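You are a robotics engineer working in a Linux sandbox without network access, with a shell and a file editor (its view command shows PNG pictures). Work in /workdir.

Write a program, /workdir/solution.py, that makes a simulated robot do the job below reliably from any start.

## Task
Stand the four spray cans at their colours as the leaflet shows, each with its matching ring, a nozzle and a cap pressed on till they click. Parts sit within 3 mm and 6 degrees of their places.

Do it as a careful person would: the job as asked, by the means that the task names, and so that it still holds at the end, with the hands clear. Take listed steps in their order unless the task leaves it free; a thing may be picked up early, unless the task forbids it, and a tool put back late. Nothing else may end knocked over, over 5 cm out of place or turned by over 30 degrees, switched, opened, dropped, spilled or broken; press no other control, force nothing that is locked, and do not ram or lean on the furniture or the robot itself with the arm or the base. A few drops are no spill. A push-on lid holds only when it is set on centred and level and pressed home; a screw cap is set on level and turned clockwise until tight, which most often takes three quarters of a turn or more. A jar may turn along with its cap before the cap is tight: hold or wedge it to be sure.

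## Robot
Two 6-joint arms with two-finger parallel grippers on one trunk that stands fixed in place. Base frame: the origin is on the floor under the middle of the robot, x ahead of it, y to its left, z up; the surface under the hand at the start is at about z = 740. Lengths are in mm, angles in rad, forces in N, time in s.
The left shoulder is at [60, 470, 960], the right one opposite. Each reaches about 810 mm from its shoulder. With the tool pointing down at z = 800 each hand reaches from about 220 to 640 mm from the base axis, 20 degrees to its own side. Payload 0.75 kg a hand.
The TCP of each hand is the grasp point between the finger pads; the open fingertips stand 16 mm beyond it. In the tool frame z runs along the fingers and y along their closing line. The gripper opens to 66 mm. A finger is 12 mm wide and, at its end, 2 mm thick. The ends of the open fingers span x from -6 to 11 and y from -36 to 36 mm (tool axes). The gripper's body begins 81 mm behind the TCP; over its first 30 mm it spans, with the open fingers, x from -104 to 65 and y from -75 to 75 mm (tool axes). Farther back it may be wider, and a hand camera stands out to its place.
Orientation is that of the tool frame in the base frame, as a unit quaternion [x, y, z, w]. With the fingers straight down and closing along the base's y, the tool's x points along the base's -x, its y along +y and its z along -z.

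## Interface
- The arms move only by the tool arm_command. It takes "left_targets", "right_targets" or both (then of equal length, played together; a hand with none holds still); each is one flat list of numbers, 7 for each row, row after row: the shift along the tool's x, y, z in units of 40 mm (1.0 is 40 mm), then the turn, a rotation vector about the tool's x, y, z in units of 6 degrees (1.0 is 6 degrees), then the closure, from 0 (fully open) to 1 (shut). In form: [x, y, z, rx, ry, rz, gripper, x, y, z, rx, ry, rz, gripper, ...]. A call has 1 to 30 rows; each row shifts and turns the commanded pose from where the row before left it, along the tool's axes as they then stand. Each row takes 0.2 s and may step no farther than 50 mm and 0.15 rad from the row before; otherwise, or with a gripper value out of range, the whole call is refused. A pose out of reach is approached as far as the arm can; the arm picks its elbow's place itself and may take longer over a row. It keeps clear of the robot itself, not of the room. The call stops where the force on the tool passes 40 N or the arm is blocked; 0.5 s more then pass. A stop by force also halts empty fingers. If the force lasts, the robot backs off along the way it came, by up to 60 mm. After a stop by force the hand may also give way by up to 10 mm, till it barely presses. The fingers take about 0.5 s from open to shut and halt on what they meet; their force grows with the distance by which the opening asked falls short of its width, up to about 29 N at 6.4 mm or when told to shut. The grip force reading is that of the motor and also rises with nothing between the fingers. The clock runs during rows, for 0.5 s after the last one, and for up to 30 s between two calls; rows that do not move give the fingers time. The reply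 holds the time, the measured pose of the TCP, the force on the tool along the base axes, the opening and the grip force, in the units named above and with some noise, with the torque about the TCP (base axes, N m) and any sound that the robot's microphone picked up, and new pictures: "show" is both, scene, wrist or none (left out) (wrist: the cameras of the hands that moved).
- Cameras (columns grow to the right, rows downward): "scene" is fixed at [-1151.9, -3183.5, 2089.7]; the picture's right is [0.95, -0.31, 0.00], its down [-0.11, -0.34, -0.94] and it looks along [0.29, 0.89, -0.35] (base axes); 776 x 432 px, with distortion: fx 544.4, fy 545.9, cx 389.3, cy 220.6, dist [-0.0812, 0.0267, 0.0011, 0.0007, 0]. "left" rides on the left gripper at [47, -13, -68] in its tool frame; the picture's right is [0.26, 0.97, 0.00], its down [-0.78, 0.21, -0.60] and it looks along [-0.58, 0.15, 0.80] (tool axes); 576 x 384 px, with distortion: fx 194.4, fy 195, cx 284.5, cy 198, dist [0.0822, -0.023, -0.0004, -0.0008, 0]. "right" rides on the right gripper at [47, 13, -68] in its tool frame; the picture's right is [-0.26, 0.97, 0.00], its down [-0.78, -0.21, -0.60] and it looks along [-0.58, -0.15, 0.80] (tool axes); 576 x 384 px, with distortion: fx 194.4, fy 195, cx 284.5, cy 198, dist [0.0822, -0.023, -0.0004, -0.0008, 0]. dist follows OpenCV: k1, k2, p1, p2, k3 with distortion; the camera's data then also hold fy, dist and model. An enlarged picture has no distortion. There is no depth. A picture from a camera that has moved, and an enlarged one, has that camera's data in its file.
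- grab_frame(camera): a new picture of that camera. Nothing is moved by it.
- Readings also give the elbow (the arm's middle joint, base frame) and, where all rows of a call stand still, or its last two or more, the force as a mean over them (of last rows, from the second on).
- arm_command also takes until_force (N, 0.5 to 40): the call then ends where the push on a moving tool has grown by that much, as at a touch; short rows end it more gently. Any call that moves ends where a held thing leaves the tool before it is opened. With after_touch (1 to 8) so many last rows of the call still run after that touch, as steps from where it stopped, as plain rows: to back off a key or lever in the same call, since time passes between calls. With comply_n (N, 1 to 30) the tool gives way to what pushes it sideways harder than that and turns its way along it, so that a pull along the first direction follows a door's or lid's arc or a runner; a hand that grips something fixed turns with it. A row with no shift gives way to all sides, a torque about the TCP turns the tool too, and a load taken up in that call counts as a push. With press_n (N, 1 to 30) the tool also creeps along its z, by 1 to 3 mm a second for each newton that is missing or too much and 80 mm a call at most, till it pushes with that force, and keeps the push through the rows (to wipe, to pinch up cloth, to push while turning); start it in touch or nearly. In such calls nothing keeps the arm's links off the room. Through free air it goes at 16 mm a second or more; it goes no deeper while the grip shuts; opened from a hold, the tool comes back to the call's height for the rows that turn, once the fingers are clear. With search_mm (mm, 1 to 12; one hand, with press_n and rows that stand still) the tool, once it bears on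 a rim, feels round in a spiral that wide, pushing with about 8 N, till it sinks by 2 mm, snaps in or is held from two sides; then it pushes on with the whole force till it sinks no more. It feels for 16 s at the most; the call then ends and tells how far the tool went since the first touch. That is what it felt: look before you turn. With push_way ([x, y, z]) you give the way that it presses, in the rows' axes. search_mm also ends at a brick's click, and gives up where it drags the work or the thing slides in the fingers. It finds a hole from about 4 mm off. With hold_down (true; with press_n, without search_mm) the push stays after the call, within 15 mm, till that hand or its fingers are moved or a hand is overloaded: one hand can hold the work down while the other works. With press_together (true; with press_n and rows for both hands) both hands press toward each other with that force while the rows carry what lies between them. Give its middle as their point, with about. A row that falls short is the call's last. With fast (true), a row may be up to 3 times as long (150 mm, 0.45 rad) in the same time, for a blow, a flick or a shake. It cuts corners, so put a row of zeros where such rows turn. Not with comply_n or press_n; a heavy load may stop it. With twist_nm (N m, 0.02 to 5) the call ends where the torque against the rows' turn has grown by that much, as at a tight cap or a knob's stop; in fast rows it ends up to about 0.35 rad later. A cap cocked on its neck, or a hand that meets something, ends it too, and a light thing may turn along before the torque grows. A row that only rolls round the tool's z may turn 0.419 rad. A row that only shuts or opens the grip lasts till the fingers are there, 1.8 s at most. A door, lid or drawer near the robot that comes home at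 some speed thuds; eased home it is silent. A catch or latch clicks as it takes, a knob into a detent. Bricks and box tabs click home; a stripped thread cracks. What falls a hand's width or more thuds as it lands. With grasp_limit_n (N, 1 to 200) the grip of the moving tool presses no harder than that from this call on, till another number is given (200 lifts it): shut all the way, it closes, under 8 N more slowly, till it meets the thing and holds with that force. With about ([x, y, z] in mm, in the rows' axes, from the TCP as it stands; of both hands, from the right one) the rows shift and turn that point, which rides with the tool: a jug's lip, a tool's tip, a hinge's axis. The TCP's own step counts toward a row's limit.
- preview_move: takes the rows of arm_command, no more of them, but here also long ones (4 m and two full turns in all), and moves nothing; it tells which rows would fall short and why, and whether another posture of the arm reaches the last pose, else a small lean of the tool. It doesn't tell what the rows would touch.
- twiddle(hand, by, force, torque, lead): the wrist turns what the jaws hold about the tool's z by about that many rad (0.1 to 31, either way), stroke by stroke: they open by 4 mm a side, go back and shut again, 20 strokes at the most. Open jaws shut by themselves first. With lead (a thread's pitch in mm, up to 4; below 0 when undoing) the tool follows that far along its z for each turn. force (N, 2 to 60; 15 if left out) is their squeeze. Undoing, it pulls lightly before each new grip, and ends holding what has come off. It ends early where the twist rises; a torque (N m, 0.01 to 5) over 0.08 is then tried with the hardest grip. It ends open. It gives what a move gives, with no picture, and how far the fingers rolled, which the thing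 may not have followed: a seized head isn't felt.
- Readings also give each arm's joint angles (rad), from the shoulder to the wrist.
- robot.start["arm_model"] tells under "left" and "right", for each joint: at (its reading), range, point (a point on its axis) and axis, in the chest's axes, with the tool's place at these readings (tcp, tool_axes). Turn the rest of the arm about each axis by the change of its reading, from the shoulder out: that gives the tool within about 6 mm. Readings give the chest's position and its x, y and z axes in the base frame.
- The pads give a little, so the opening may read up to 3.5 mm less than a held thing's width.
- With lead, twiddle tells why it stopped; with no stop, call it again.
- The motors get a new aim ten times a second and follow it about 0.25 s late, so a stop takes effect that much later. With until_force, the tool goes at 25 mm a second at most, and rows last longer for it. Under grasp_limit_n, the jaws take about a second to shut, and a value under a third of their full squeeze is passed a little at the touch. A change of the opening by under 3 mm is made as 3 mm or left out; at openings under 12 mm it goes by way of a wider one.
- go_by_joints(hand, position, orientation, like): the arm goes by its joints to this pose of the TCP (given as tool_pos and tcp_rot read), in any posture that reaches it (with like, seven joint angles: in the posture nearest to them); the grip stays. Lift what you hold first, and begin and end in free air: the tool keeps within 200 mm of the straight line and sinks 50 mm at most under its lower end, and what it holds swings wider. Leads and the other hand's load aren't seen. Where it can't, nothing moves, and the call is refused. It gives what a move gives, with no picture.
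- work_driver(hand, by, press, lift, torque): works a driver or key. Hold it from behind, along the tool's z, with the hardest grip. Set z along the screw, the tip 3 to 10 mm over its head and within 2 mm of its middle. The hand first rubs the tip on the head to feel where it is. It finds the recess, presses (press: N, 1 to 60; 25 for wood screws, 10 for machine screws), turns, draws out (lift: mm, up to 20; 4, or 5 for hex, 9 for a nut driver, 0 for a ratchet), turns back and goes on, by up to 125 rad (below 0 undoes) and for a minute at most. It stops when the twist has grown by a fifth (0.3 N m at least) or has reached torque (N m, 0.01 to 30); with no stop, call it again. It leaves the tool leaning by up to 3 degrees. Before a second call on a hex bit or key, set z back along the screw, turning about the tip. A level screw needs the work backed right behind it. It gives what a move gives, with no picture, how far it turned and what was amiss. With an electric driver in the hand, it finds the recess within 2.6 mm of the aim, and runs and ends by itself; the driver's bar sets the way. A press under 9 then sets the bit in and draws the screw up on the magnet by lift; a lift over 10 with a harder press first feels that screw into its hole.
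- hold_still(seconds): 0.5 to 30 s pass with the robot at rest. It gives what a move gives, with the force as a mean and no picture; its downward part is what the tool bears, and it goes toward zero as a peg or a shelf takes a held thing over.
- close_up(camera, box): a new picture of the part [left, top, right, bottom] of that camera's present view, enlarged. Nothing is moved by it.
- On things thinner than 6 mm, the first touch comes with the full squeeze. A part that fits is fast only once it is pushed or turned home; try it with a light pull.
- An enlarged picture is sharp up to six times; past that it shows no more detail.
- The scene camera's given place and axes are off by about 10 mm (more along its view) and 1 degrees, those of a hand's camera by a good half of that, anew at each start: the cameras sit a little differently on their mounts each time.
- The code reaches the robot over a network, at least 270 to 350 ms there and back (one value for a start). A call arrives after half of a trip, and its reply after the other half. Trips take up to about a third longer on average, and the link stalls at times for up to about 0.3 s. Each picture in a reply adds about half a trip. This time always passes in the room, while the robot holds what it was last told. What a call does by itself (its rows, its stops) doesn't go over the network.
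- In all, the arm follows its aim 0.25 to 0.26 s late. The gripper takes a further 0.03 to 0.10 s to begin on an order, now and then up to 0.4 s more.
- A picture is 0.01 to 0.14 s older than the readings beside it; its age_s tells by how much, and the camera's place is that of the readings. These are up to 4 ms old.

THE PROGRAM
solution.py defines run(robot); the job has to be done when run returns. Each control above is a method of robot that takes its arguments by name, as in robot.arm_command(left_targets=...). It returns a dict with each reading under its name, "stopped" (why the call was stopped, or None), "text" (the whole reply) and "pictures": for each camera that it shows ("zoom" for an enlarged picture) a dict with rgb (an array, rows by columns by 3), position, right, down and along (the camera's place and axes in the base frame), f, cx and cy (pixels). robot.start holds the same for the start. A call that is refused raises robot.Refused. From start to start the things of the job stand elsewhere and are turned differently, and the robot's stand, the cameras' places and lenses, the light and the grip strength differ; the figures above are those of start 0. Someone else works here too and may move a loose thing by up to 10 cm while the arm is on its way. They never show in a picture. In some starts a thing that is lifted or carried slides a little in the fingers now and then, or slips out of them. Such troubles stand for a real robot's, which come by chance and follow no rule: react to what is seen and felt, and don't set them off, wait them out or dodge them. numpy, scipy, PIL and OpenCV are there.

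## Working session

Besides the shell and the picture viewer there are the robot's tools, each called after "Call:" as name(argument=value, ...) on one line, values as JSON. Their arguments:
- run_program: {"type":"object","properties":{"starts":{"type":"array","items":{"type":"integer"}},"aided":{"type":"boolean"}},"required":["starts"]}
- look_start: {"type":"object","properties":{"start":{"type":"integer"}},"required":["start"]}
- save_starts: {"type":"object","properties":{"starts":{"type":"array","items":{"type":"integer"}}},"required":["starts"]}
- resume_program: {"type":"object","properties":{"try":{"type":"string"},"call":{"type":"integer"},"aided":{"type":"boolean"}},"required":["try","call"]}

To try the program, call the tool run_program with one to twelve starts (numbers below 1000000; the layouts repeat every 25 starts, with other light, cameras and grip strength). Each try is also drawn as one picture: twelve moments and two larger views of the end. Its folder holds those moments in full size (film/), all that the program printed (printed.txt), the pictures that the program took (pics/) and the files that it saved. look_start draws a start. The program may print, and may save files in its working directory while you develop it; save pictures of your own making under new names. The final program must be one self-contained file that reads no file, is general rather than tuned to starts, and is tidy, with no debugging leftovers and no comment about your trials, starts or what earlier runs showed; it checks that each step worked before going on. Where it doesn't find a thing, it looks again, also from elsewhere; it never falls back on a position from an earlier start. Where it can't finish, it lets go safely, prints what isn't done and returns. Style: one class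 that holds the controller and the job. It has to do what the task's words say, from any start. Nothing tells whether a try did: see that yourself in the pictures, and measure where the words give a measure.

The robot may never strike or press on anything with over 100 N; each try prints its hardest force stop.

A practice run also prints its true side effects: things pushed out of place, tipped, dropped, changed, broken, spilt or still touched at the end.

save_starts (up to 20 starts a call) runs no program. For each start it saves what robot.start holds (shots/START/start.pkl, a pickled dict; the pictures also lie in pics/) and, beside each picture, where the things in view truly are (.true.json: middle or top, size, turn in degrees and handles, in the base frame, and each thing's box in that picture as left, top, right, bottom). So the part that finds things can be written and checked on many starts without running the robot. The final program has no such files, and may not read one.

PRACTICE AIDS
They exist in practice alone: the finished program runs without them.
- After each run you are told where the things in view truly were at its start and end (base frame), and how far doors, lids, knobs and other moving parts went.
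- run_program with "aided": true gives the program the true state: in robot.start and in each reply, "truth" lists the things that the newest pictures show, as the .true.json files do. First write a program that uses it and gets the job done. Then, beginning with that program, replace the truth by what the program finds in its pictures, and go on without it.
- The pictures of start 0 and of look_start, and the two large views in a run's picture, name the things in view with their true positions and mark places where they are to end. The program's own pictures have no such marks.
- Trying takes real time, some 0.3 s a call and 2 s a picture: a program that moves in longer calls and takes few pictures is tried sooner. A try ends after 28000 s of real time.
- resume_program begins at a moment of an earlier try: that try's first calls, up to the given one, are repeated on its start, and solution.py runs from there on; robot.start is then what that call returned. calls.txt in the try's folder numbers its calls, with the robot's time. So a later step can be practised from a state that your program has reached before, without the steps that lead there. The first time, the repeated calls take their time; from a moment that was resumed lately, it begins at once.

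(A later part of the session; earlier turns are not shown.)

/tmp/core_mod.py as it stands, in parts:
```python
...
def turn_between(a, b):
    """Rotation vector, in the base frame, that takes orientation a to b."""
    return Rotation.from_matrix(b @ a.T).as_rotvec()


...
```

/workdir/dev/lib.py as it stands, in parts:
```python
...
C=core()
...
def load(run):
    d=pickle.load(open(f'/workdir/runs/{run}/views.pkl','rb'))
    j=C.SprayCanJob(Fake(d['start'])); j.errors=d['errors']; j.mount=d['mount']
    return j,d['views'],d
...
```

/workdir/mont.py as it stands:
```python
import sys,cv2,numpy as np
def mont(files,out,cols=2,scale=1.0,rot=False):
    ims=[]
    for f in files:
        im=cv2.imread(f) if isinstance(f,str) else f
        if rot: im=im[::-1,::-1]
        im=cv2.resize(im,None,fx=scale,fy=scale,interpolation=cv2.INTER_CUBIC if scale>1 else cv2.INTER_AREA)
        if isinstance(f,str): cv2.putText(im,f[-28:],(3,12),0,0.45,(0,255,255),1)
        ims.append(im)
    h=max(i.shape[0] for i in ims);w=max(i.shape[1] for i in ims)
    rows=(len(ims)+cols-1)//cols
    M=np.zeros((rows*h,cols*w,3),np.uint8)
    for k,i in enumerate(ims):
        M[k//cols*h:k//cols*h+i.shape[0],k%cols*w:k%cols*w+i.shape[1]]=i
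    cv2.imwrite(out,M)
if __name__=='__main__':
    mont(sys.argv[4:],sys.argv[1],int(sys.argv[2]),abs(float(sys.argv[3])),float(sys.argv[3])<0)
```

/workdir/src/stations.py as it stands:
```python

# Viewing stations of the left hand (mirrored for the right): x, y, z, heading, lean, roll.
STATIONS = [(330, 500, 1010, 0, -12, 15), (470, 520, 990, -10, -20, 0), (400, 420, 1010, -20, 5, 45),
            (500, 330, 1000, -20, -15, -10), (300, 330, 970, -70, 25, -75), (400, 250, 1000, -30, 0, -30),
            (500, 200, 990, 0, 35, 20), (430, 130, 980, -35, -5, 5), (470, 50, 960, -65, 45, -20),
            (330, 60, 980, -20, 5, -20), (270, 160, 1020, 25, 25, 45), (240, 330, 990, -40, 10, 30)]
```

```bash
cd /workdir; R=$(ls -d runs/* | tail -1); grep -v "found?\|  lower\|truth" $R/log.txt | cut -c1-150 | head -230
```

```text
calib 0.5468459152016546 1.944139003753662
left [ 0.49  0.27  0.07 -1.09  1.73  0.86] [-0.89 -0.67 -1.85] [0.11 0.35 0.1 ]
right [-0.57  0.23  0.17  1.48  1.53 -4.35] [ 3.29 -4.8  -2.74] [-0.01 -0.49 -0.33]
[76 t105] outlet 0.11 174.0 
[76 t105] outlet 0.11 171.0 
[76 t105] outlet 0.12 174.0 
[76 t105] outlet 0.04 171.0 
missing []
[76 t105] PLAN can green 7.28 left 44 260 120 [493.65 -39.51 755.08] True 
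[79 t118] locate socket 1.11 [ 1.01 -0.24 -1.  ] [0. 0. 1.] v24
[84 t125] locate can 0.85 [ 0.51 -0.3   0.35] [0. 0. 1.] v25
[89 t138] at part [-0.46 -0.03 -0.76] 
[91 t142] gripped 50.6 
[91 t142] pick held 
[96 t151] held can 0.54 0.48 [ 0.46 -0.02  0.43] [-0.  0.  1.] v26
OFFSET 1.0
hover 98 t155.8 l [-0.4 -0.3 27.6] [-0.26  0.04 -0.23] F [1.8, -2.2, -1.3] w 50.6 33.5
[113 t184] locate can 0.79 [0.27 0.84 0.77] [0. 0. 1.] v27
[113 t184] seated [0.27 0.84 0.77] 
[113 t184] PLAN can yellow 1.15 left 25 0 140 [493.57  40.49 755.08] True 
[117 t189] locate socket 0.94 [ 0.61 -0.21 -1.09] [0. 0. 1.] v28
[122 t196] locate can 0.73 [-0.61  0.34  0.58] [0. 0. 1.] v29
[126 t206] at part [0.75 0.38 0.01] 
[128 t211] gripped 50.8 
[128 t211] pick held 
[132 t216] held can 0.68 0.63 [-0.37  0.18  0.37] [-0.    0.01  1.  ] v30
hover 134 t220.6 l [ 0.5  -0.14 27.52] [-0.09 -0.26 -0.17] F [-3.7, 3.4, -2.1] w 50.8 32.9
[147 t246] locate can 0.73 [0.82 0.12 1.12] [0. 0. 1.] v31
[147 t246] seated [0.82 0.12 1.12] 
[147 t246] PLAN can blue 0.02 left 5 340 130 [300.   140.   745.08] False 
[152 t253] locate can 0.73 [-0.19  0.4   0.9 ] [0. 0. 1.] v32
[156 t263] at part [ 1.16 -0.15  0.53] 
[158 t268] gripped 51.1 
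[158 t268] pick held 
[163 t275] held can 0.65 0.59 [0.03 0.33 0.27] [ 0. -0.  1.] v33
hover 166 t281.6 l [-0.18 -0.13  3.62] [0.21 0.16 0.1 ] F [-1.1, 1.1, -3.1] w 51.1 33.0
[172 t294] PLAN can blue 1.85 right 38 250 250 [ 493.72 -119.51  755.08] True 
[177 t302] locate socket 0.91 [-0.29  2.28 -0.31] [0. 0. 1.] v34
[182 t308] locate can 0.71 [0.52 1.65 1.47] [0. 0. 1.] v35
[186 t319] at part [-0.12 -0.61  0.12] 
[188 t324] gripped 50.6 
[188 t324] pick held 
[193 t331] held can 0.6 0.44 [-0.39  1.43  0.46] [ 0. -0.  1.] v36
OFFSET 2.6
hover 197 t339.5 r [-0.12  0.15 26.23] [-0.13  0.39 -0.09] F [3.2, 1.1, -2.2] w 50.6 33.5
[210 t364] locate can 0.65 [ 0.43 -0.57  0.68] [0. 0. 1.] v37
[210 t364] seated [ 0.43 -0.57  0.68] 
[210 t364] PLAN can red 0.18 left 15 320 130 [493.49 120.49 755.08] True 
[214 t371] locate socket 0.94 [ 0.78 -0.23 -1.03] [0. 0. 1.] v38
[219 t377] locate can 0.76 [0.14 0.25 0.72] [0. 0. 1.] v39
[223 t387] at part [-0.07 -0.74 -0.4 ] 
[225 t392] gripped 51.3 
[225 t392] pick held 
[229 t398] held can 0.72 0.67 [0.32 0.2  0.06] [-0.  0.  1.] v40
OFFSET 1.7
hover 235 t410.3 l [-0.17  0.06 27.63] [0.21 0.13 0.14] F [0.8, -0.8, -1.4] w 51.3 33.0
[249 t437] locate can 0.69 [-0.54  0.21  1.13] [0. 0. 1.] v41
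[249 t437] seated [-0.54  0.21  1.13] 
[249 t437] PLAN ring green 5.87 right 25 0 220 [494.94 -38.9  861.15] True 
[253 t444] locate ring 0.84 [ 0.3   1.06 -0.45] [0. 0. 1.] v42
[258 t455] at part [-0.72 -0.07 -0.52] 
[259 t455] before 0.8 [ 0.08 -0.03 -0.21] [ 0.02 -0.03  0.23] v43
[261 t457] after 0.32 [0.71 1.67 1.49] [-1.27  1.66 -1.06] v44
[262 t461] gripped 50.6 
[262 t461] pick held 
[267 t468] held ring 0.35 0.3 [-1.54  1.55 -2.95] [0.   0.01 1.  ] v45
[267 t468] target 0.66 [-0.63  1.66  0.71] v45
OFFSET 1.0
hover 268 t470.5 r [-0.04 -0.05 23.3 ] [ 0.14 -0.13  0.  ] F [-2.0, -2.3, -1.3] w 50.6 33.2
  press 6 277 t487.3 r [-1.26 -0.97  0.15] [-0.09  0.16 -0.09] F [-7.1, -7.7, 0.4] w 50.6 33.3
  press 9 278 t488.8 r [-0.35 -0.78 -0.37] [-0.16 -0.   -0.09] F [-6.0, -7.5, 2.4] w 50.6 32.9
  press 12 279 t490.3 r [ 0.16  0.13 -0.37] [-0.05  0.03 -0.06] F [-7.0, -7.7, 4.6] w 50.6 33.2
  press 15 280 t491.8 r [ 0.03  0.65 -0.54] [ 0.01  0.32 -0.15] F [-6.7, -6.6, 8.2] w 50.6 33.1
  press 18 281 t493.4 r [ 0.13  0.45 -0.64] [-0.08  0.29 -0.28] F [-1.0, -0.9, 10.8] w 50.6 33.3
  press 21 282 t494.9 r [ 0.43 -0.08 -1.15] [-0.18  0.29 -0.45] F [0.1, 0.2, 11.4] w 50.6 32.4
  press 24 283 t496.4 r [ 0.23 -0.07 -2.04] [-0.09  0.31 -0.33] F [-3.7, -2.9, 15.3] w 50.6 33.2
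  press 27 284 t497.9 r [ 0.12 -0.26 -2.13] [-0.02  0.45 -0.29] F [-3.7, -4.2, 16.6] w 50.6 32.8
  press 30 285 t499.4 r [ 0.04  0.01 -2.25] [-0.04  0.21 -0.45] F [-3.5, -3.9, 20.2] w 50.6 32.2
[287 t502] held ring 0.42 0.37 [-0.08 -0.18  0.03] [0.01 0.01 1.  ] v46
[287 t502] target 0.65 [ 0.3   0.45 -0.3 ] v46
hover 288 t505.1 r [-0.06  0.26 22.09] [-0.04  0.05 -0.12] F [-4.2, -3.4, -1.4] w 50.6 33.1
  press 6 295 t518.4 r [-0.66 -1.48 -0.44] [ 0.04  0.02 -0.04] F [-5.2, -4.6, 1.1] w 50.6 32.6
  press 9 296 t520.1 r [-0.55 -1.28 -0.46] [ 0.04  0.05 -0.18] F [-6.3, -6.9, 3.1] w 50.6 33.1
  press 12 297 t521.6 r [-0.38 -0.76 -0.62] [-0.02  0.27 -0.15] F [-4.5, -4.6, 5.0] w 50.6 32.7
  press 15 298 t523.1 r [ 0.41  0.74 -0.53] [-0.09  0.28 -0.41] F [-7.0, -7.0, 8.5] w 50.6 32.7
  press 18 299 t524.7 r [ 0.21  1.15 -0.82] [-0.    0.31 -0.28] F [-2.9, -3.1, 10.0] w 50.6 32.2
  press 21 300 t526.2 r [ 0.42  0.81 -1.24] [-0.2   0.25 -0.44] F [1.2, -0.6, 16.9] w 50.6 32.8
  press 24 301 t527.7 r [ 0.25  0.51 -1.46] [ 0.06  0.07 -0.28] F [-0.6, 0.0, 18.2] w 50.6 32.3
  press 27 302 t529.2 r [ 0.03  0.23 -1.54] [ 0.05  0.2  -0.4 ] F [-0.8, -2.6, 20.2] w 50.6 32.8
  press 30 303 t530.8 r [-0.07  0.22 -1.64] [ 0.05  0.21 -0.41] F [0.0, -0.7, 20.6] w 50.6 32.8
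[305 t534] held ring 0.46 0.41 [ 0.03 -0.02 -0.01] [0.01 0.01 1.  ] v47
[305 t534] target 0.65 [ 0.38  0.04 -0.21] v47
hover 307 t538.1 r [-0.34  0.03 21.96] [-0.09 -0.03  0.14] F [-0.2, -0.2, -0.3] w 50.6 32.8
  press 6 314 t551.3 r [-0.23 -0.5   0.12] [ 0.12 -0.18 -0.29] F [-3.2, -4.4, 1.9] w 50.4 32.7
  press 9 315 t552.8 r [-0.43 -0.48  0.03] [ 0.08 -0.08 -0.28] F [-2.7, -3.7, 3.0] w 50.4 32.6
  press 12 316 t554.4 r [-0.45 -0.48 -0.05] [ 0.1  -0.07 -0.27] F [-3.2, -4.2, 5.0] w 50.4 32.5
  press 15 317 t556.0 r [-0.55 -0.17 -0.25] [ 0.09  0.07 -0.51] F [-3.7, -5.8, 7.6] w 50.4 32.7
  press 18 318 t557.5 r [-0.27  0.05 -0.43] [ 0.04  0.17 -0.39] F [-3.7, -4.3, 10.3] w 50.4 33.0
  press 21 319 t559.0 r [-0.28 -0.14 -0.62] [ 0.09  0.31 -0.24] F [-4.8, -7.0, 12.6] w 50.4 32.7
  press 24 320 t560.6 r [-0.09  0.06 -0.62] [-0.03  0.39 -0.36] F [-6.2, -8.0, 15.0] w 50.4 31.6
  press 27 321 t562.1 r [-0.21  0.08 -0.7 ] [-0.11  0.63 -0.37] F [-5.5, -5.0, 15.7] w 50.4 32.4
  press 30 322 t563.6 r [-0.11  0.27 -0.8 ] [-0.11  0.63 -0.37] F [-2.9, -2.1, 18.7] w 50.4 32.6
[324 t566] held ring 0.55 0.5 [-0.06 -0.02 -0.17] [0.01 0.01 1.  ] v48
[324 t566] target 0.64 [-0.04 -0.07  0.16] v48
hover 330 t579.2 r [-0.66  0.06 21.47] [ 0.1  -0.11 -0.21] F [-0.6, -2.3, -0.7] w 50.4 32.0
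  press 6 337 t592.3 r [-0.54 -0.79 -0.37] [ 0.09 -0.04  0.1 ] F [-4.5, -4.4, 1.9] w 50.4 32.0
  press 9 338 t593.8 r [-0.76 -0.58 -0.45] [ 0.07  0.1  -0.03] F [-4.5, -4.5, 1.8] w 50.4 32.7
  press 12 339 t595.3 r [-0.46 -0.37 -0.75] [ 0.03  0.21 -0.02] F [-5.9, -6.5, 5.1] w 50.4 32.5
  press 15 340 t596.8 r [ 0.04  0.33 -0.65] [-0.03  0.21 -0.29] F [-6.9, -7.6, 7.9] w 50.4 32.4
  press 18 341 t598.4 r [ 0.02  0.34 -0.74] [ 0.04  0.36 -0.25] F [-3.1, -4.4, 10.2] w 50.4 32.5
  press 21 342 t600.0 r [ 0.04  0.51 -0.76] [ 0.01  0.23 -0.5 ] F [-2.9, -1.4, 13.0] w 50.4 32.0
  press 24 343 t601.5 r [ 0.24  0.63 -0.95] [ 0.1   0.26 -0.37] F [-1.7, -2.9, 16.0] w 50.4 32.4
  press 27 344 t603.0 r [ 0.13  0.63 -0.94] [ 0.1   0.26 -0.37] F [-3.3, -3.1, 16.4] w 50.4 32.4
  press 30 345 t604.5 r [ 0.11  0.53 -1.03] [ 0.11  0.27 -0.36] F [0.9, 1.5, 21.8] w 50.4 32.3
[347 t608] held ring 0.57 0.52 [ 0.03 -0.01 -0.11] [0.01 0.01 1.  ] v49
[347 t608] target 0.63 [0.47 0.72 0.25] v49
hover 352 t617.9 r [ 0.34  0.36 24.14] [ 0.06 -0.15 -0.08] F [2.2, 3.1, 0.6] w 50.4 32.3
  press 6 360 t633.1 r [-1.4  -0.44  0.18] [ 0.03 -0.06 -0.26] F [-7.4, -6.5, 0.6] w 50.4 31.8
  press 9 361 t634.6 r [-1.    0.09  0.09] [ 0.18  0.25 -0.33] F [-6.2, -6.9, 2.1] w 50.4 31.6
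  press 12 362 t636.1 r [-0.52 -0.02 -0.1 ] [ 0.18  0.26 -0.32] F [-5.1, -6.0, 5.2] w 50.4 32.2
  press 15 363 t637.7 r [-0.2   0.07 -0.22] [ 0.11  0.12 -0.36] F [-6.6, -6.3, 9.8] w 50.4 32.1
  press 18 364 t639.2 r [-0.13  0.18 -0.2 ] [-0.02  0.19 -0.36] F [-4.8, -5.1, 11.5] w 50.4 31.6
  press 21 365 t640.6 r [-0.14  0.3  -0.29] [-0.1   0.4  -0.34] F [-8.0, -7.2, 13.5] w 50.4 31.7
  press 24 366 t642.1 r [ 0.15  0.31 -0.38] [-0.21  0.39 -0.39] F [-8.6, -7.3, 15.3] w 50.4 31.7
  press 27 367 t643.6 r [ 0.44  0.32 -0.47] [-0.13  0.53 -0.36] F [-5.0, -4.6, 19.8] w 50.4 32.5
  press 30 368 t645.2 r [ 0.55  0.41 -0.57] [ 0.02  0.44 -0.31] F [0.8, 1.7, 24.9] w 50.4 32.4
[371 t651] PLAN ring green 6.92 right 32 10 220 [495.41 -36.1  861.77] True 
[376 t656] locate ring 0.75 [-2.34 -3.1   0.08] [0.01 0.   1.  ] v50
[381 t667] at part [-0.9  -0.37  0.07] 
[383 t672] gripped 50.8 
[383 t672] pick held 
[387 t676] held ring 0.62 0.57 [-1.22  1.24  0.04] [0.01 0.   1.  ] v51
[387 t676] target 0.66 [-0.74 -0.3   0.06] v51
OFFSET 1.0
hover 388 t678.9 r [-0.55 -0.35 21.7 ] [-0.19  0.16 -0.  ] F [-0.8, -1.4, -1.4] w 50.8 33.2
  press 6 396 t693.9 r [-0.58 -0.43  0.25] [ 0.04  0.07 -0.01] F [-3.4, -4.2, 0.7] w 50.8 33.4
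  press 9 397 t695.4 r [-0.73 -1.02  0.58] [-0.25  0.24 -0.07] F [-5.0, -4.8, 2.0] w 50.8 32.8
  press 12 398 t696.9 r [-0.52 -0.91  0.27] [-0.28  0.23  0.04] F [-1.5, -2.5, 5.0] w 50.8 33.4
  press 15 399 t698.4 r [ 0.24 -0.21 -0.2 ] [-0.29  0.24  0.16] F [-5.2, -6.5, 7.9] w 50.8 33.6
  press 18 400 t700.0 r [ 0.59  0.27 -0.33] [-0.36  0.05  0.14] F [-4.7, -4.3, 10.1] w 50.8 33.4
  press 21 401 t701.5 r [ 0.49  0.26 -0.34] [-0.32  0.1  -0.11] F [-3.3, -4.0, 12.4] w 50.8 32.5
  press 24 402 t703.0 r [ 0.47  0.28 -0.43] [-0.28  0.24  0.04] F [-1.0, -2.2, 15.1] w 50.8 32.5
   ! 403 arm_command ['heard: snap']
  press 27 403 t704.7 r [ 0.21 -0.06 -1.54] [-0.3  -0.05  0.02] F [1.9, 1.4, 19.2] w 50.8 32.6
[407 t710] locate ring 0.74 [-0.01  0.04 -0.61] [0. 0. 1.] v52
[407 t710] seated [ -0.01   0.04 105.69] 
[407 t710] PLAN ring yellow 5.8 left 25 350 140 [495.    40.4  861.41] True 
[412 t718] locate ring 0.92 [ 0.13  0.7  -0.51] [0. 0. 1.] v53
[415 t725] at part [-0.43 -0.01 -0.45] 
[417 t730] gripped 49.7 
[417 t730] pick held 
[422 t737] held ring 0.74 0.69 [ 0.11  0.48 -0.37] [ 0. -0.  1.] v54
[422 t737] target 0.69 [0.84 1.06 0.16] v54
hover 427 t747.3 l [-0.19  0.2  21.32] [0.01 0.05 0.01] F [1.8, -2.4, 0.8] w 49.7 32.7
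  press 6 436 t764.6 l [-0.64  1.    0.24] [-0.08 -0.07 -0.2 ] F [-3.9, 3.4, 1.1] w 49.7 32.4
  press 9 437 t766.2 l [-0.74  0.79  0.24] [-0.07  0.04 -0.1 ] F [-0.8, 1.0, 3.0] w 49.7 32.5
  press 12 438 t767.7 l [-0.64  0.68  0.15] [-0.03  0.15 -0.11] F [-2.8, 3.8, 4.3] w 49.7 32.0
  press 15 439 t769.3 l [ 0.04  0.38 -0.14] [ 0.26  0.31 -0.06] F [-5.0, 4.3, 7.2] w 49.7 32.3
  press 18 440 t770.8 l [ 0.14  0.28 -0.24] [ 0.26  0.31 -0.06] F [-5.4, 5.6, 10.1] w 49.7 32.9
  press 21 441 t772.3 l [ 0.32 -0.02 -0.32] [ 0.26  0.31 -0.06] F [-5.2, 6.6, 11.5] w 49.7 33.1
  press 24 442 t773.9 l [ 0.95 -0.6  -0.76] [ 0.08  0.14 -0.06] F [2.1, -1.5, 17.6] w 49.5 31.9
  press 27 443 t775.3 l [ 0.65 -0.4  -0.94] [ 0.25  0.2  -0.15] F [-0.5, 0.5, 17.1] w 49.5 32.5
   ! 444 arm_command ['heard: snap']
  press 30 444 t776.9 l [ 0.13 -0.22 -2.03] [ 0.18  0.34 -0.18] F [3.4, -2.6, 20.4] w 49.5 31.1
[448 t783] locate ring 0.85 [ 0.36 -0.26 -0.62] [0. 0. 1.] v55
[448 t783] seated [  0.36  -0.26 105.68] 
[448 t783] PLAN ring blue 4.66 right 25 60 220 [ 493.86 -117.8   861.74] True 
[454 t792] locate ring 0.79 [ 0.2   2.52 -1.17] [0. 0. 1.] v56
[459 t803] at part [-0.16 -0.92  0.2 ] 
[461 t808] gripped 50.8 
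[461 t808] pick held 
[466 t815] held ring 0.64 0.59 [-1.    1.24 -1.39] [-0. -0.  1.] v57
[466 t815] target 0.67 [0.79 1.12 0.23] v57
OFFSET 2.6
hover 469 t821.5 r [-0.13 -0.18 21.77] [-0.11  0.02 -0.16] F [-2.9, -2.8, -1.3] w 50.8 33.1
  press 6 476 t834.5 r [-0.63 -0.36 -0.46] [ 0.29 -0.23 -0.05] F [-1.9, -2.3, 2.3] w 50.8 33.0
  press 9 477 t836.2 r [-0.96 -0.73 -0.33] [ 0.03  0.18 -0.07] F [-2.4, -3.1, 2.1] w 50.8 33.1
  press 12 478 t837.6 r [-0.76 -0.63 -0.54] [ 0.03  0.18 -0.07] F [-3.0, -2.7, 5.0] w 50.8 32.8
  press 15 479 t839.1 r [-0.26 -0.33 -0.73] [-0.01  0.04 -0.2 ] F [-4.7, -4.4, 7.4] w 50.8 33.3
  press 18 480 t840.7 r [ 0.14 -0.14 -0.75] [-0.16  0.12 -0.22] F [-5.3, -3.7, 10.4] w 50.8 32.7
  press 21 481 t842.2 r [ 0.24 -0.04 -0.84] [-0.05  0.16 -0.19] F [-4.1, -3.9, 11.8] w 50.8 32.9
  press 24 482 t843.8 r [ 0.32 -0.04 -0.83] [-0.2   0.25 -0.24] F [-3.9, -2.7, 14.1] w 50.8 32.9
  press 27 483 t845.2 r [ 0.64  0.25 -0.95] [-0.16  0.12 -0.21] F [1.5, -0.2, 18.0] w 50.8 33.3
   ! 484 arm_command ['heard: snap']
  press 30 484 t846.7 r [ 0.64  0.27 -1.23] [-0.09  0.14  0.03] F [0.9, 0.7, 15.8] w 50.8 33.2
[488 t852] locate ring 0.77 [ 0.36  0.55 -0.53] [0. 0. 1.] v58
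[488 t852] seated [  0.36   0.55 105.77] 
[488 t852] PLAN ring red 4.78 left 25 300 140 [493.73 120.47 861.49] True 
[494 t862] locate ring 0.94 [ 0.84 -0.75 -1.69] [0. 0. 1.] v59
[501 t877] at part [-0.59  0.43 -0.26] 
[503 t882] gripped 49.7 
[503 t882] pick held 
[508 t888] held ring 0.67 0.62 [-1.15  0.15 -1.47] [0.   0.01 1.  ] v60
[508 t888] target 0.73 [ 0.41  1.13 -0.16] v60
OFFSET 1.7
hover 510 t893.0 l [-0.59 -0.14 21.64] [0.07 0.08 0.12] F [1.4, -1.4, 0.9] w 49.7 32.6
  press 6 518 t908.1 l [-0.75  0.97  0.45] [-0.06 -0.03  0.12] F [-3.6, 4.0, 1.5] w 49.7 32.8
  press 9 519 t909.6 l [-0.88  0.97  0.49] [0.13 0.17 0.16] F [-4.3, 4.0, 2.1] w 49.7 32.8
  press 12 520 t911.1 l [-0.68  0.77  0.29] [0.13 0.17 0.16] F [-3.2, 3.4, 3.4] w 49.7 32.9
  press 15 521 t912.6 l [ 0.22  0.39 -0.51] [0.2  0.17 0.43] F [-3.9, 3.8, 6.3] w 49.7 32.7
  press 18 522 t914.2 l [ 0.42 -0.01 -0.71] [0.24 0.13 0.18] F [-3.7, 4.5, 10.1] w 49.7 32.7
  press 21 523 t915.7 l [ 0.33 -0.32 -0.72] [0.11 0.18 0.26] F [-2.3, 0.9, 13.0] w 49.5 33.3
  press 24 524 t917.2 l [ 0.31 -0.35 -0.81] [0.07 0.31 0.01] F [-3.1, 3.6, 14.3] w 49.5 33.2
  press 27 525 t918.7 l [ 0.32 -0.23 -1.02] [0.15 0.16 0.05] F [-1.8, 2.1, 16.6] w 49.5 32.6
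   ! 526 arm_command ['heard: snap']
  press 30 526 t920.2 l [ 0.53 -0.21 -1.92] [0.09 0.07 0.17] F [4.7, -1.5, 18.7] w 49.5 32.4
[530 t926] locate ring 0.82 [ 0.33  0.28 -0.24] [0. 0. 1.] v61
[530 t926] seated [  0.33   0.28 106.06] 
[530 t926] PLAN nozzle green 2.34 right 44 220 220 [494.66 -36.36 986.72] True 
[535 t935] locate nozzle 0.73 [-0.32  3.5  -1.28] [0. 0. 1.] v62
[535 t935] outlet 0.26 6.0 
[539 t944] at part [-0.4   0.72 -0.33] 
[540 t944] before 0.62 [ 0.31  0.13 -0.21] [-0.09 -0.09  0.37] v63
[542 t946] after 0.55 [0.16 2.51 1.8 ] [-2.47  1.86 -0.12] v64
[543 t950] gripped 13.8 
[543 t950] pick held 
Traceback (most recent call last):
  File "solution.py", line 1130, in run
    try: experiment(j)
         ~~~~~~~~~~^^^
  File "solution.py", line 1145, in experiment
    j.assemble()
    ~~~~~~~~~~^^
  File "solution.py", line 1082, in assemble
    self.install(kind, colour)
    ~~~~~~~~~~~~^^^^^^^^^^^^^^
  File "solution.py", line 1069, in install
    if outcome == "held" and self.deliver(plan, colour if final else None) and final:
                             ~~~~~~~~~~~~^^^^^^^^^^^^^^^^^^^^^^^^^^^^^^^^^
  File "solution.py", line 1015, in deliver
```

```bash
cd /workdir/runs/012_start12; python3 ../../mont.py /tmp/m.png 3 -1 fit_043* fit_044* fit_045_held.jpg fit_049_held.jpg fit_063* fit_064*; grep -A9 "^hover 197\|^hover 469" log.txt | cut -c1-120; tail -5 log.txt
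```

```text
hover 197 t339.5 r [-0.12  0.15 26.23] [-0.13  0.39 -0.09] F [3.2, 1.1, -2.2] w 50.6 33.5
  lower 198 t341.4 r [-0.1  -0.54 20.51] [-0.12 -0.12 -0.38] F [-2.5, -3.0, -2.0] w 50.6 33.1
  lower 199 t343.4 r [ 0.86  1.01 20.88] [ 0.27 -0.44 -0.02] F [1.1, 0.6, -0.4] w 50.6 32.8
  lower 200 t345.3 r [ 0.73 -1.48 16.62] [-0.04 -0.22  0.04] F [-0.3, -1.3, -2.6] w 50.6 32.5
  lower 201 t347.2 r [ 0.94 -0.86 12.56] [-0.02 -0.22  0.03] F [0.9, 0.0, -2.3] w 50.6 32.0
  lower 202 t349.1 r [ 0.95 -0.68  6.56] [-0.16 -0.14 -0.14] F [0.6, -0.2, -2.4] w 50.6 32.5
  lower 203 t351.0 r [ 0.37 -0.94  2.  ] [-0.18 -0.3  -0.21] F [-0.6, -0.9, -2.7] w 50.6 33.0
  lower 204 t353.0 r [ 1.54 -0.08  0.9 ] [ 0.47 -0.21 -0.13] F [-1.5, -2.2, 1.7] w 50.6 32.7
  lower 205 t354.9 r [1.73 0.01 0.78] [ 0.42 -0.19 -0.4 ] F [-0.9, -1.8, 3.2] w 50.6 33.2
  lower 206 t356.8 r [ 1.83 -0.    0.85] [ 0.28 -0.28 -0.34] F [-1.1, -1.9, 2.2] w 50.6 32.4
--
hover 469 t821.5 r [-0.13 -0.18 21.77] [-0.11  0.02 -0.16] F [-2.9, -2.8, -1.3] w 50.8 33.1
  lower 470 t823.4 r [-0.73 -0.87 14.5 ] [-0.01  0.06 -0.16] F [0.7, 1.1, -1.5] w 50.8 32.8
  lower 471 t825.3 r [ 0.2  -0.22 10.27] [ 0.18 -0.11 -0.28] F [1.1, 0.9, -0.3] w 50.8 32.8
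  lower 472 t827.2 r [-0.93 -0.75  3.93] [0.01 0.14 0.2 ] F [-2.9, -3.3, -1.4] w 50.8 33.3
  lower 473 t829.2 r [ 1.03 -0.84  0.85] [ 0.13 -0.31  0.16] F [2.3, 0.6, 1.0] w 50.8 33.5
  lower 474 t831.2 r [ 1.55 -0.54  0.75] [ 0.4  -0.58 -0.05] F [-1.5, -1.9, 2.1] w 50.8 33.0
  lower 475 t833.0 r [ 2.03 -0.76  0.95] [ 0.16 -0.51 -0.23] F [2.9, 1.4, 1.4] w 50.8 33.2
  press 6 476 t834.5 r [-0.63 -0.36 -0.46] [ 0.29 -0.23 -0.05] F [-1.9, -2.3, 2.3] w 50.8 33.0
  press 9 477 t836.2 r [-0.96 -0.73 -0.33] [ 0.03  0.18 -0.07] F [-2.4, -3.1, 2.1] w 50.8 33.1
  press 12 478 t837.6 r [-0.76 -0.63 -0.54] [ 0.03  0.18 -0.07] F [-3.0, -2.7, 5.0] w 50.8 32.8
           ~~~~~~~~~~~~^^
Refused: it found no way there; nothing moved
```

View /tmp/m.png

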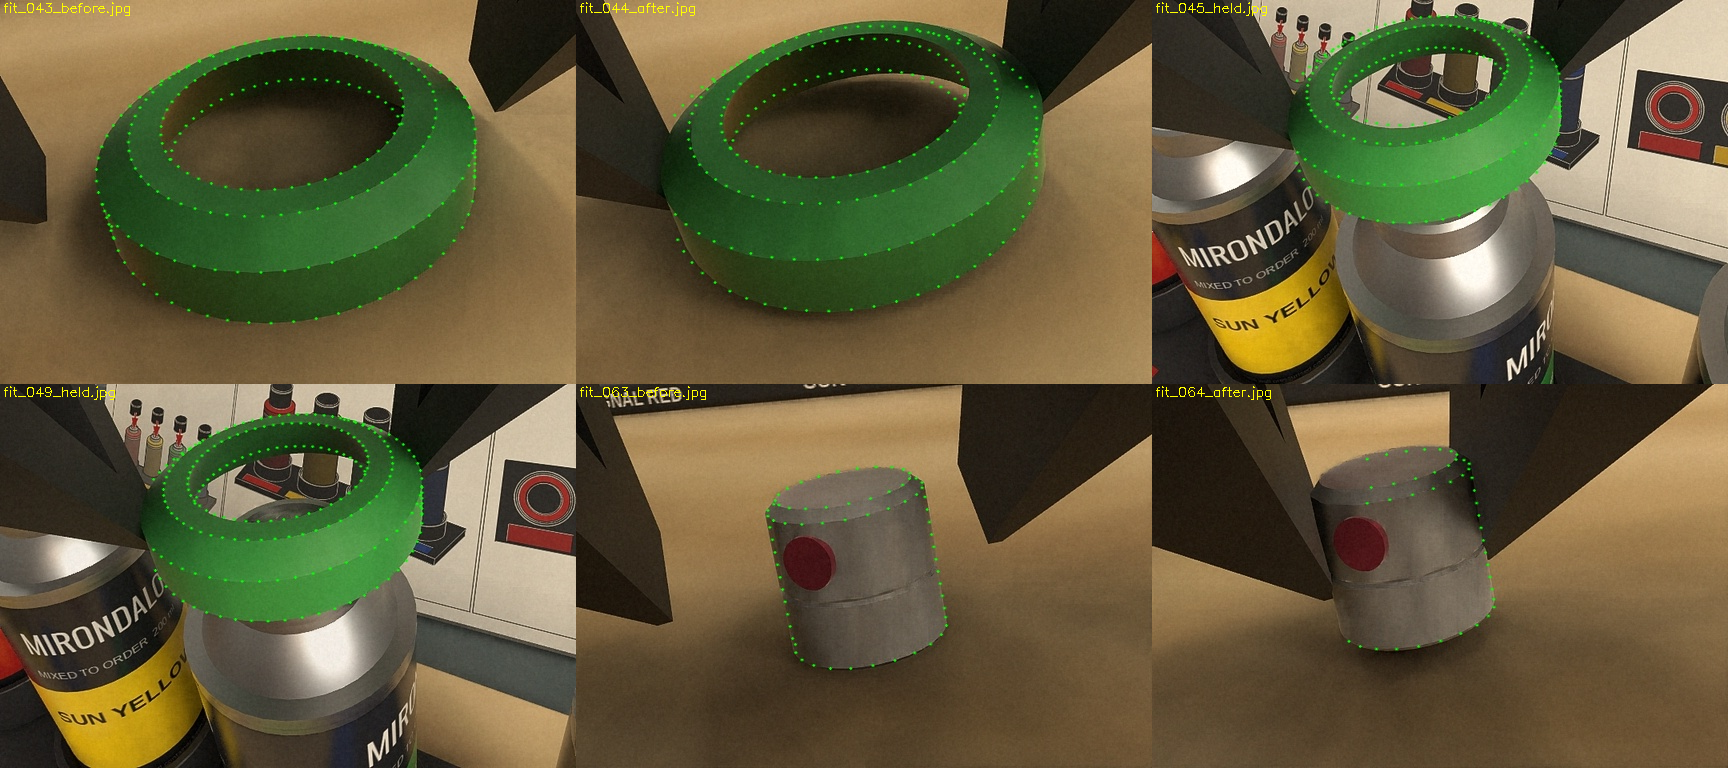

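```bash
cd /workdir/dev; cat > t7.py <<'E'
from lib import *
j,V,d=load('012_start12')
for a,b in ((43,44),(63,64)):
    A,B=V[a],V[b]; print(A.f,A.centre,B.f,B.centre,'moved',(B.tcp-A.tcp),(B.tcp-A.tcp)@A.tool,np.degrees(C.turn_between(A.tool,B.tool))@A.tool,A.read[0],B.read[0])
ims=[]
for n in (63,64): ims.append(np.ascontiguousarray(V[n].rgb[::-1,::-1,::-1]))
mont([i[:200] for i in ims],'/tmp/m.png',1,2.5)
E
python3 t7.py; sed -n 538,545p ../runs/012_start12/calls.txt; cat $(ls ../runs/012_start12/pics/*.json | tail -1)
```

```text
664.8 [267.8 338.5] 664.8 [267.8 338.5] moved [-0.12 -0.01 -0.05] [ 0.13 -0.01 -0.01] [ 0.02  0.12 -0.01] [ 0.97  0.47  2.1  -0.9   0.44  1.81] [ 0.97  0.47  2.1  -0.89  0.44  1.8 ]
972.4 [280.4 359.5] 980.6 [282.7 363.3] moved [ 0.01 -0.12  0.32] [-0.18 -0.1  -0.28] [-0.08 -0.19 -0.01] [ 1.23  0.62  1.97  1.19 -0.42 -0.7 ] [ 1.23  0.62  1.97  1.18 -0.42 -0.69]
538 941.8 s arm_command
539 943.8 s arm_command
540 944.2 s close_up
541 946.5 s arm_command
542 946.9 s close_up
543 949.6 s arm_command
{"position": [225.4, -60.7, 788.3], "right": [-0.429, 0.8764, 0.2189], "down": [0.2331, -0.1267, 0.9641], "along": [0.8727, 0.4646, -0.15], "f": 980.6, "cx": 282.7, "cy": 363.3, "age_s": 0.096}
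```

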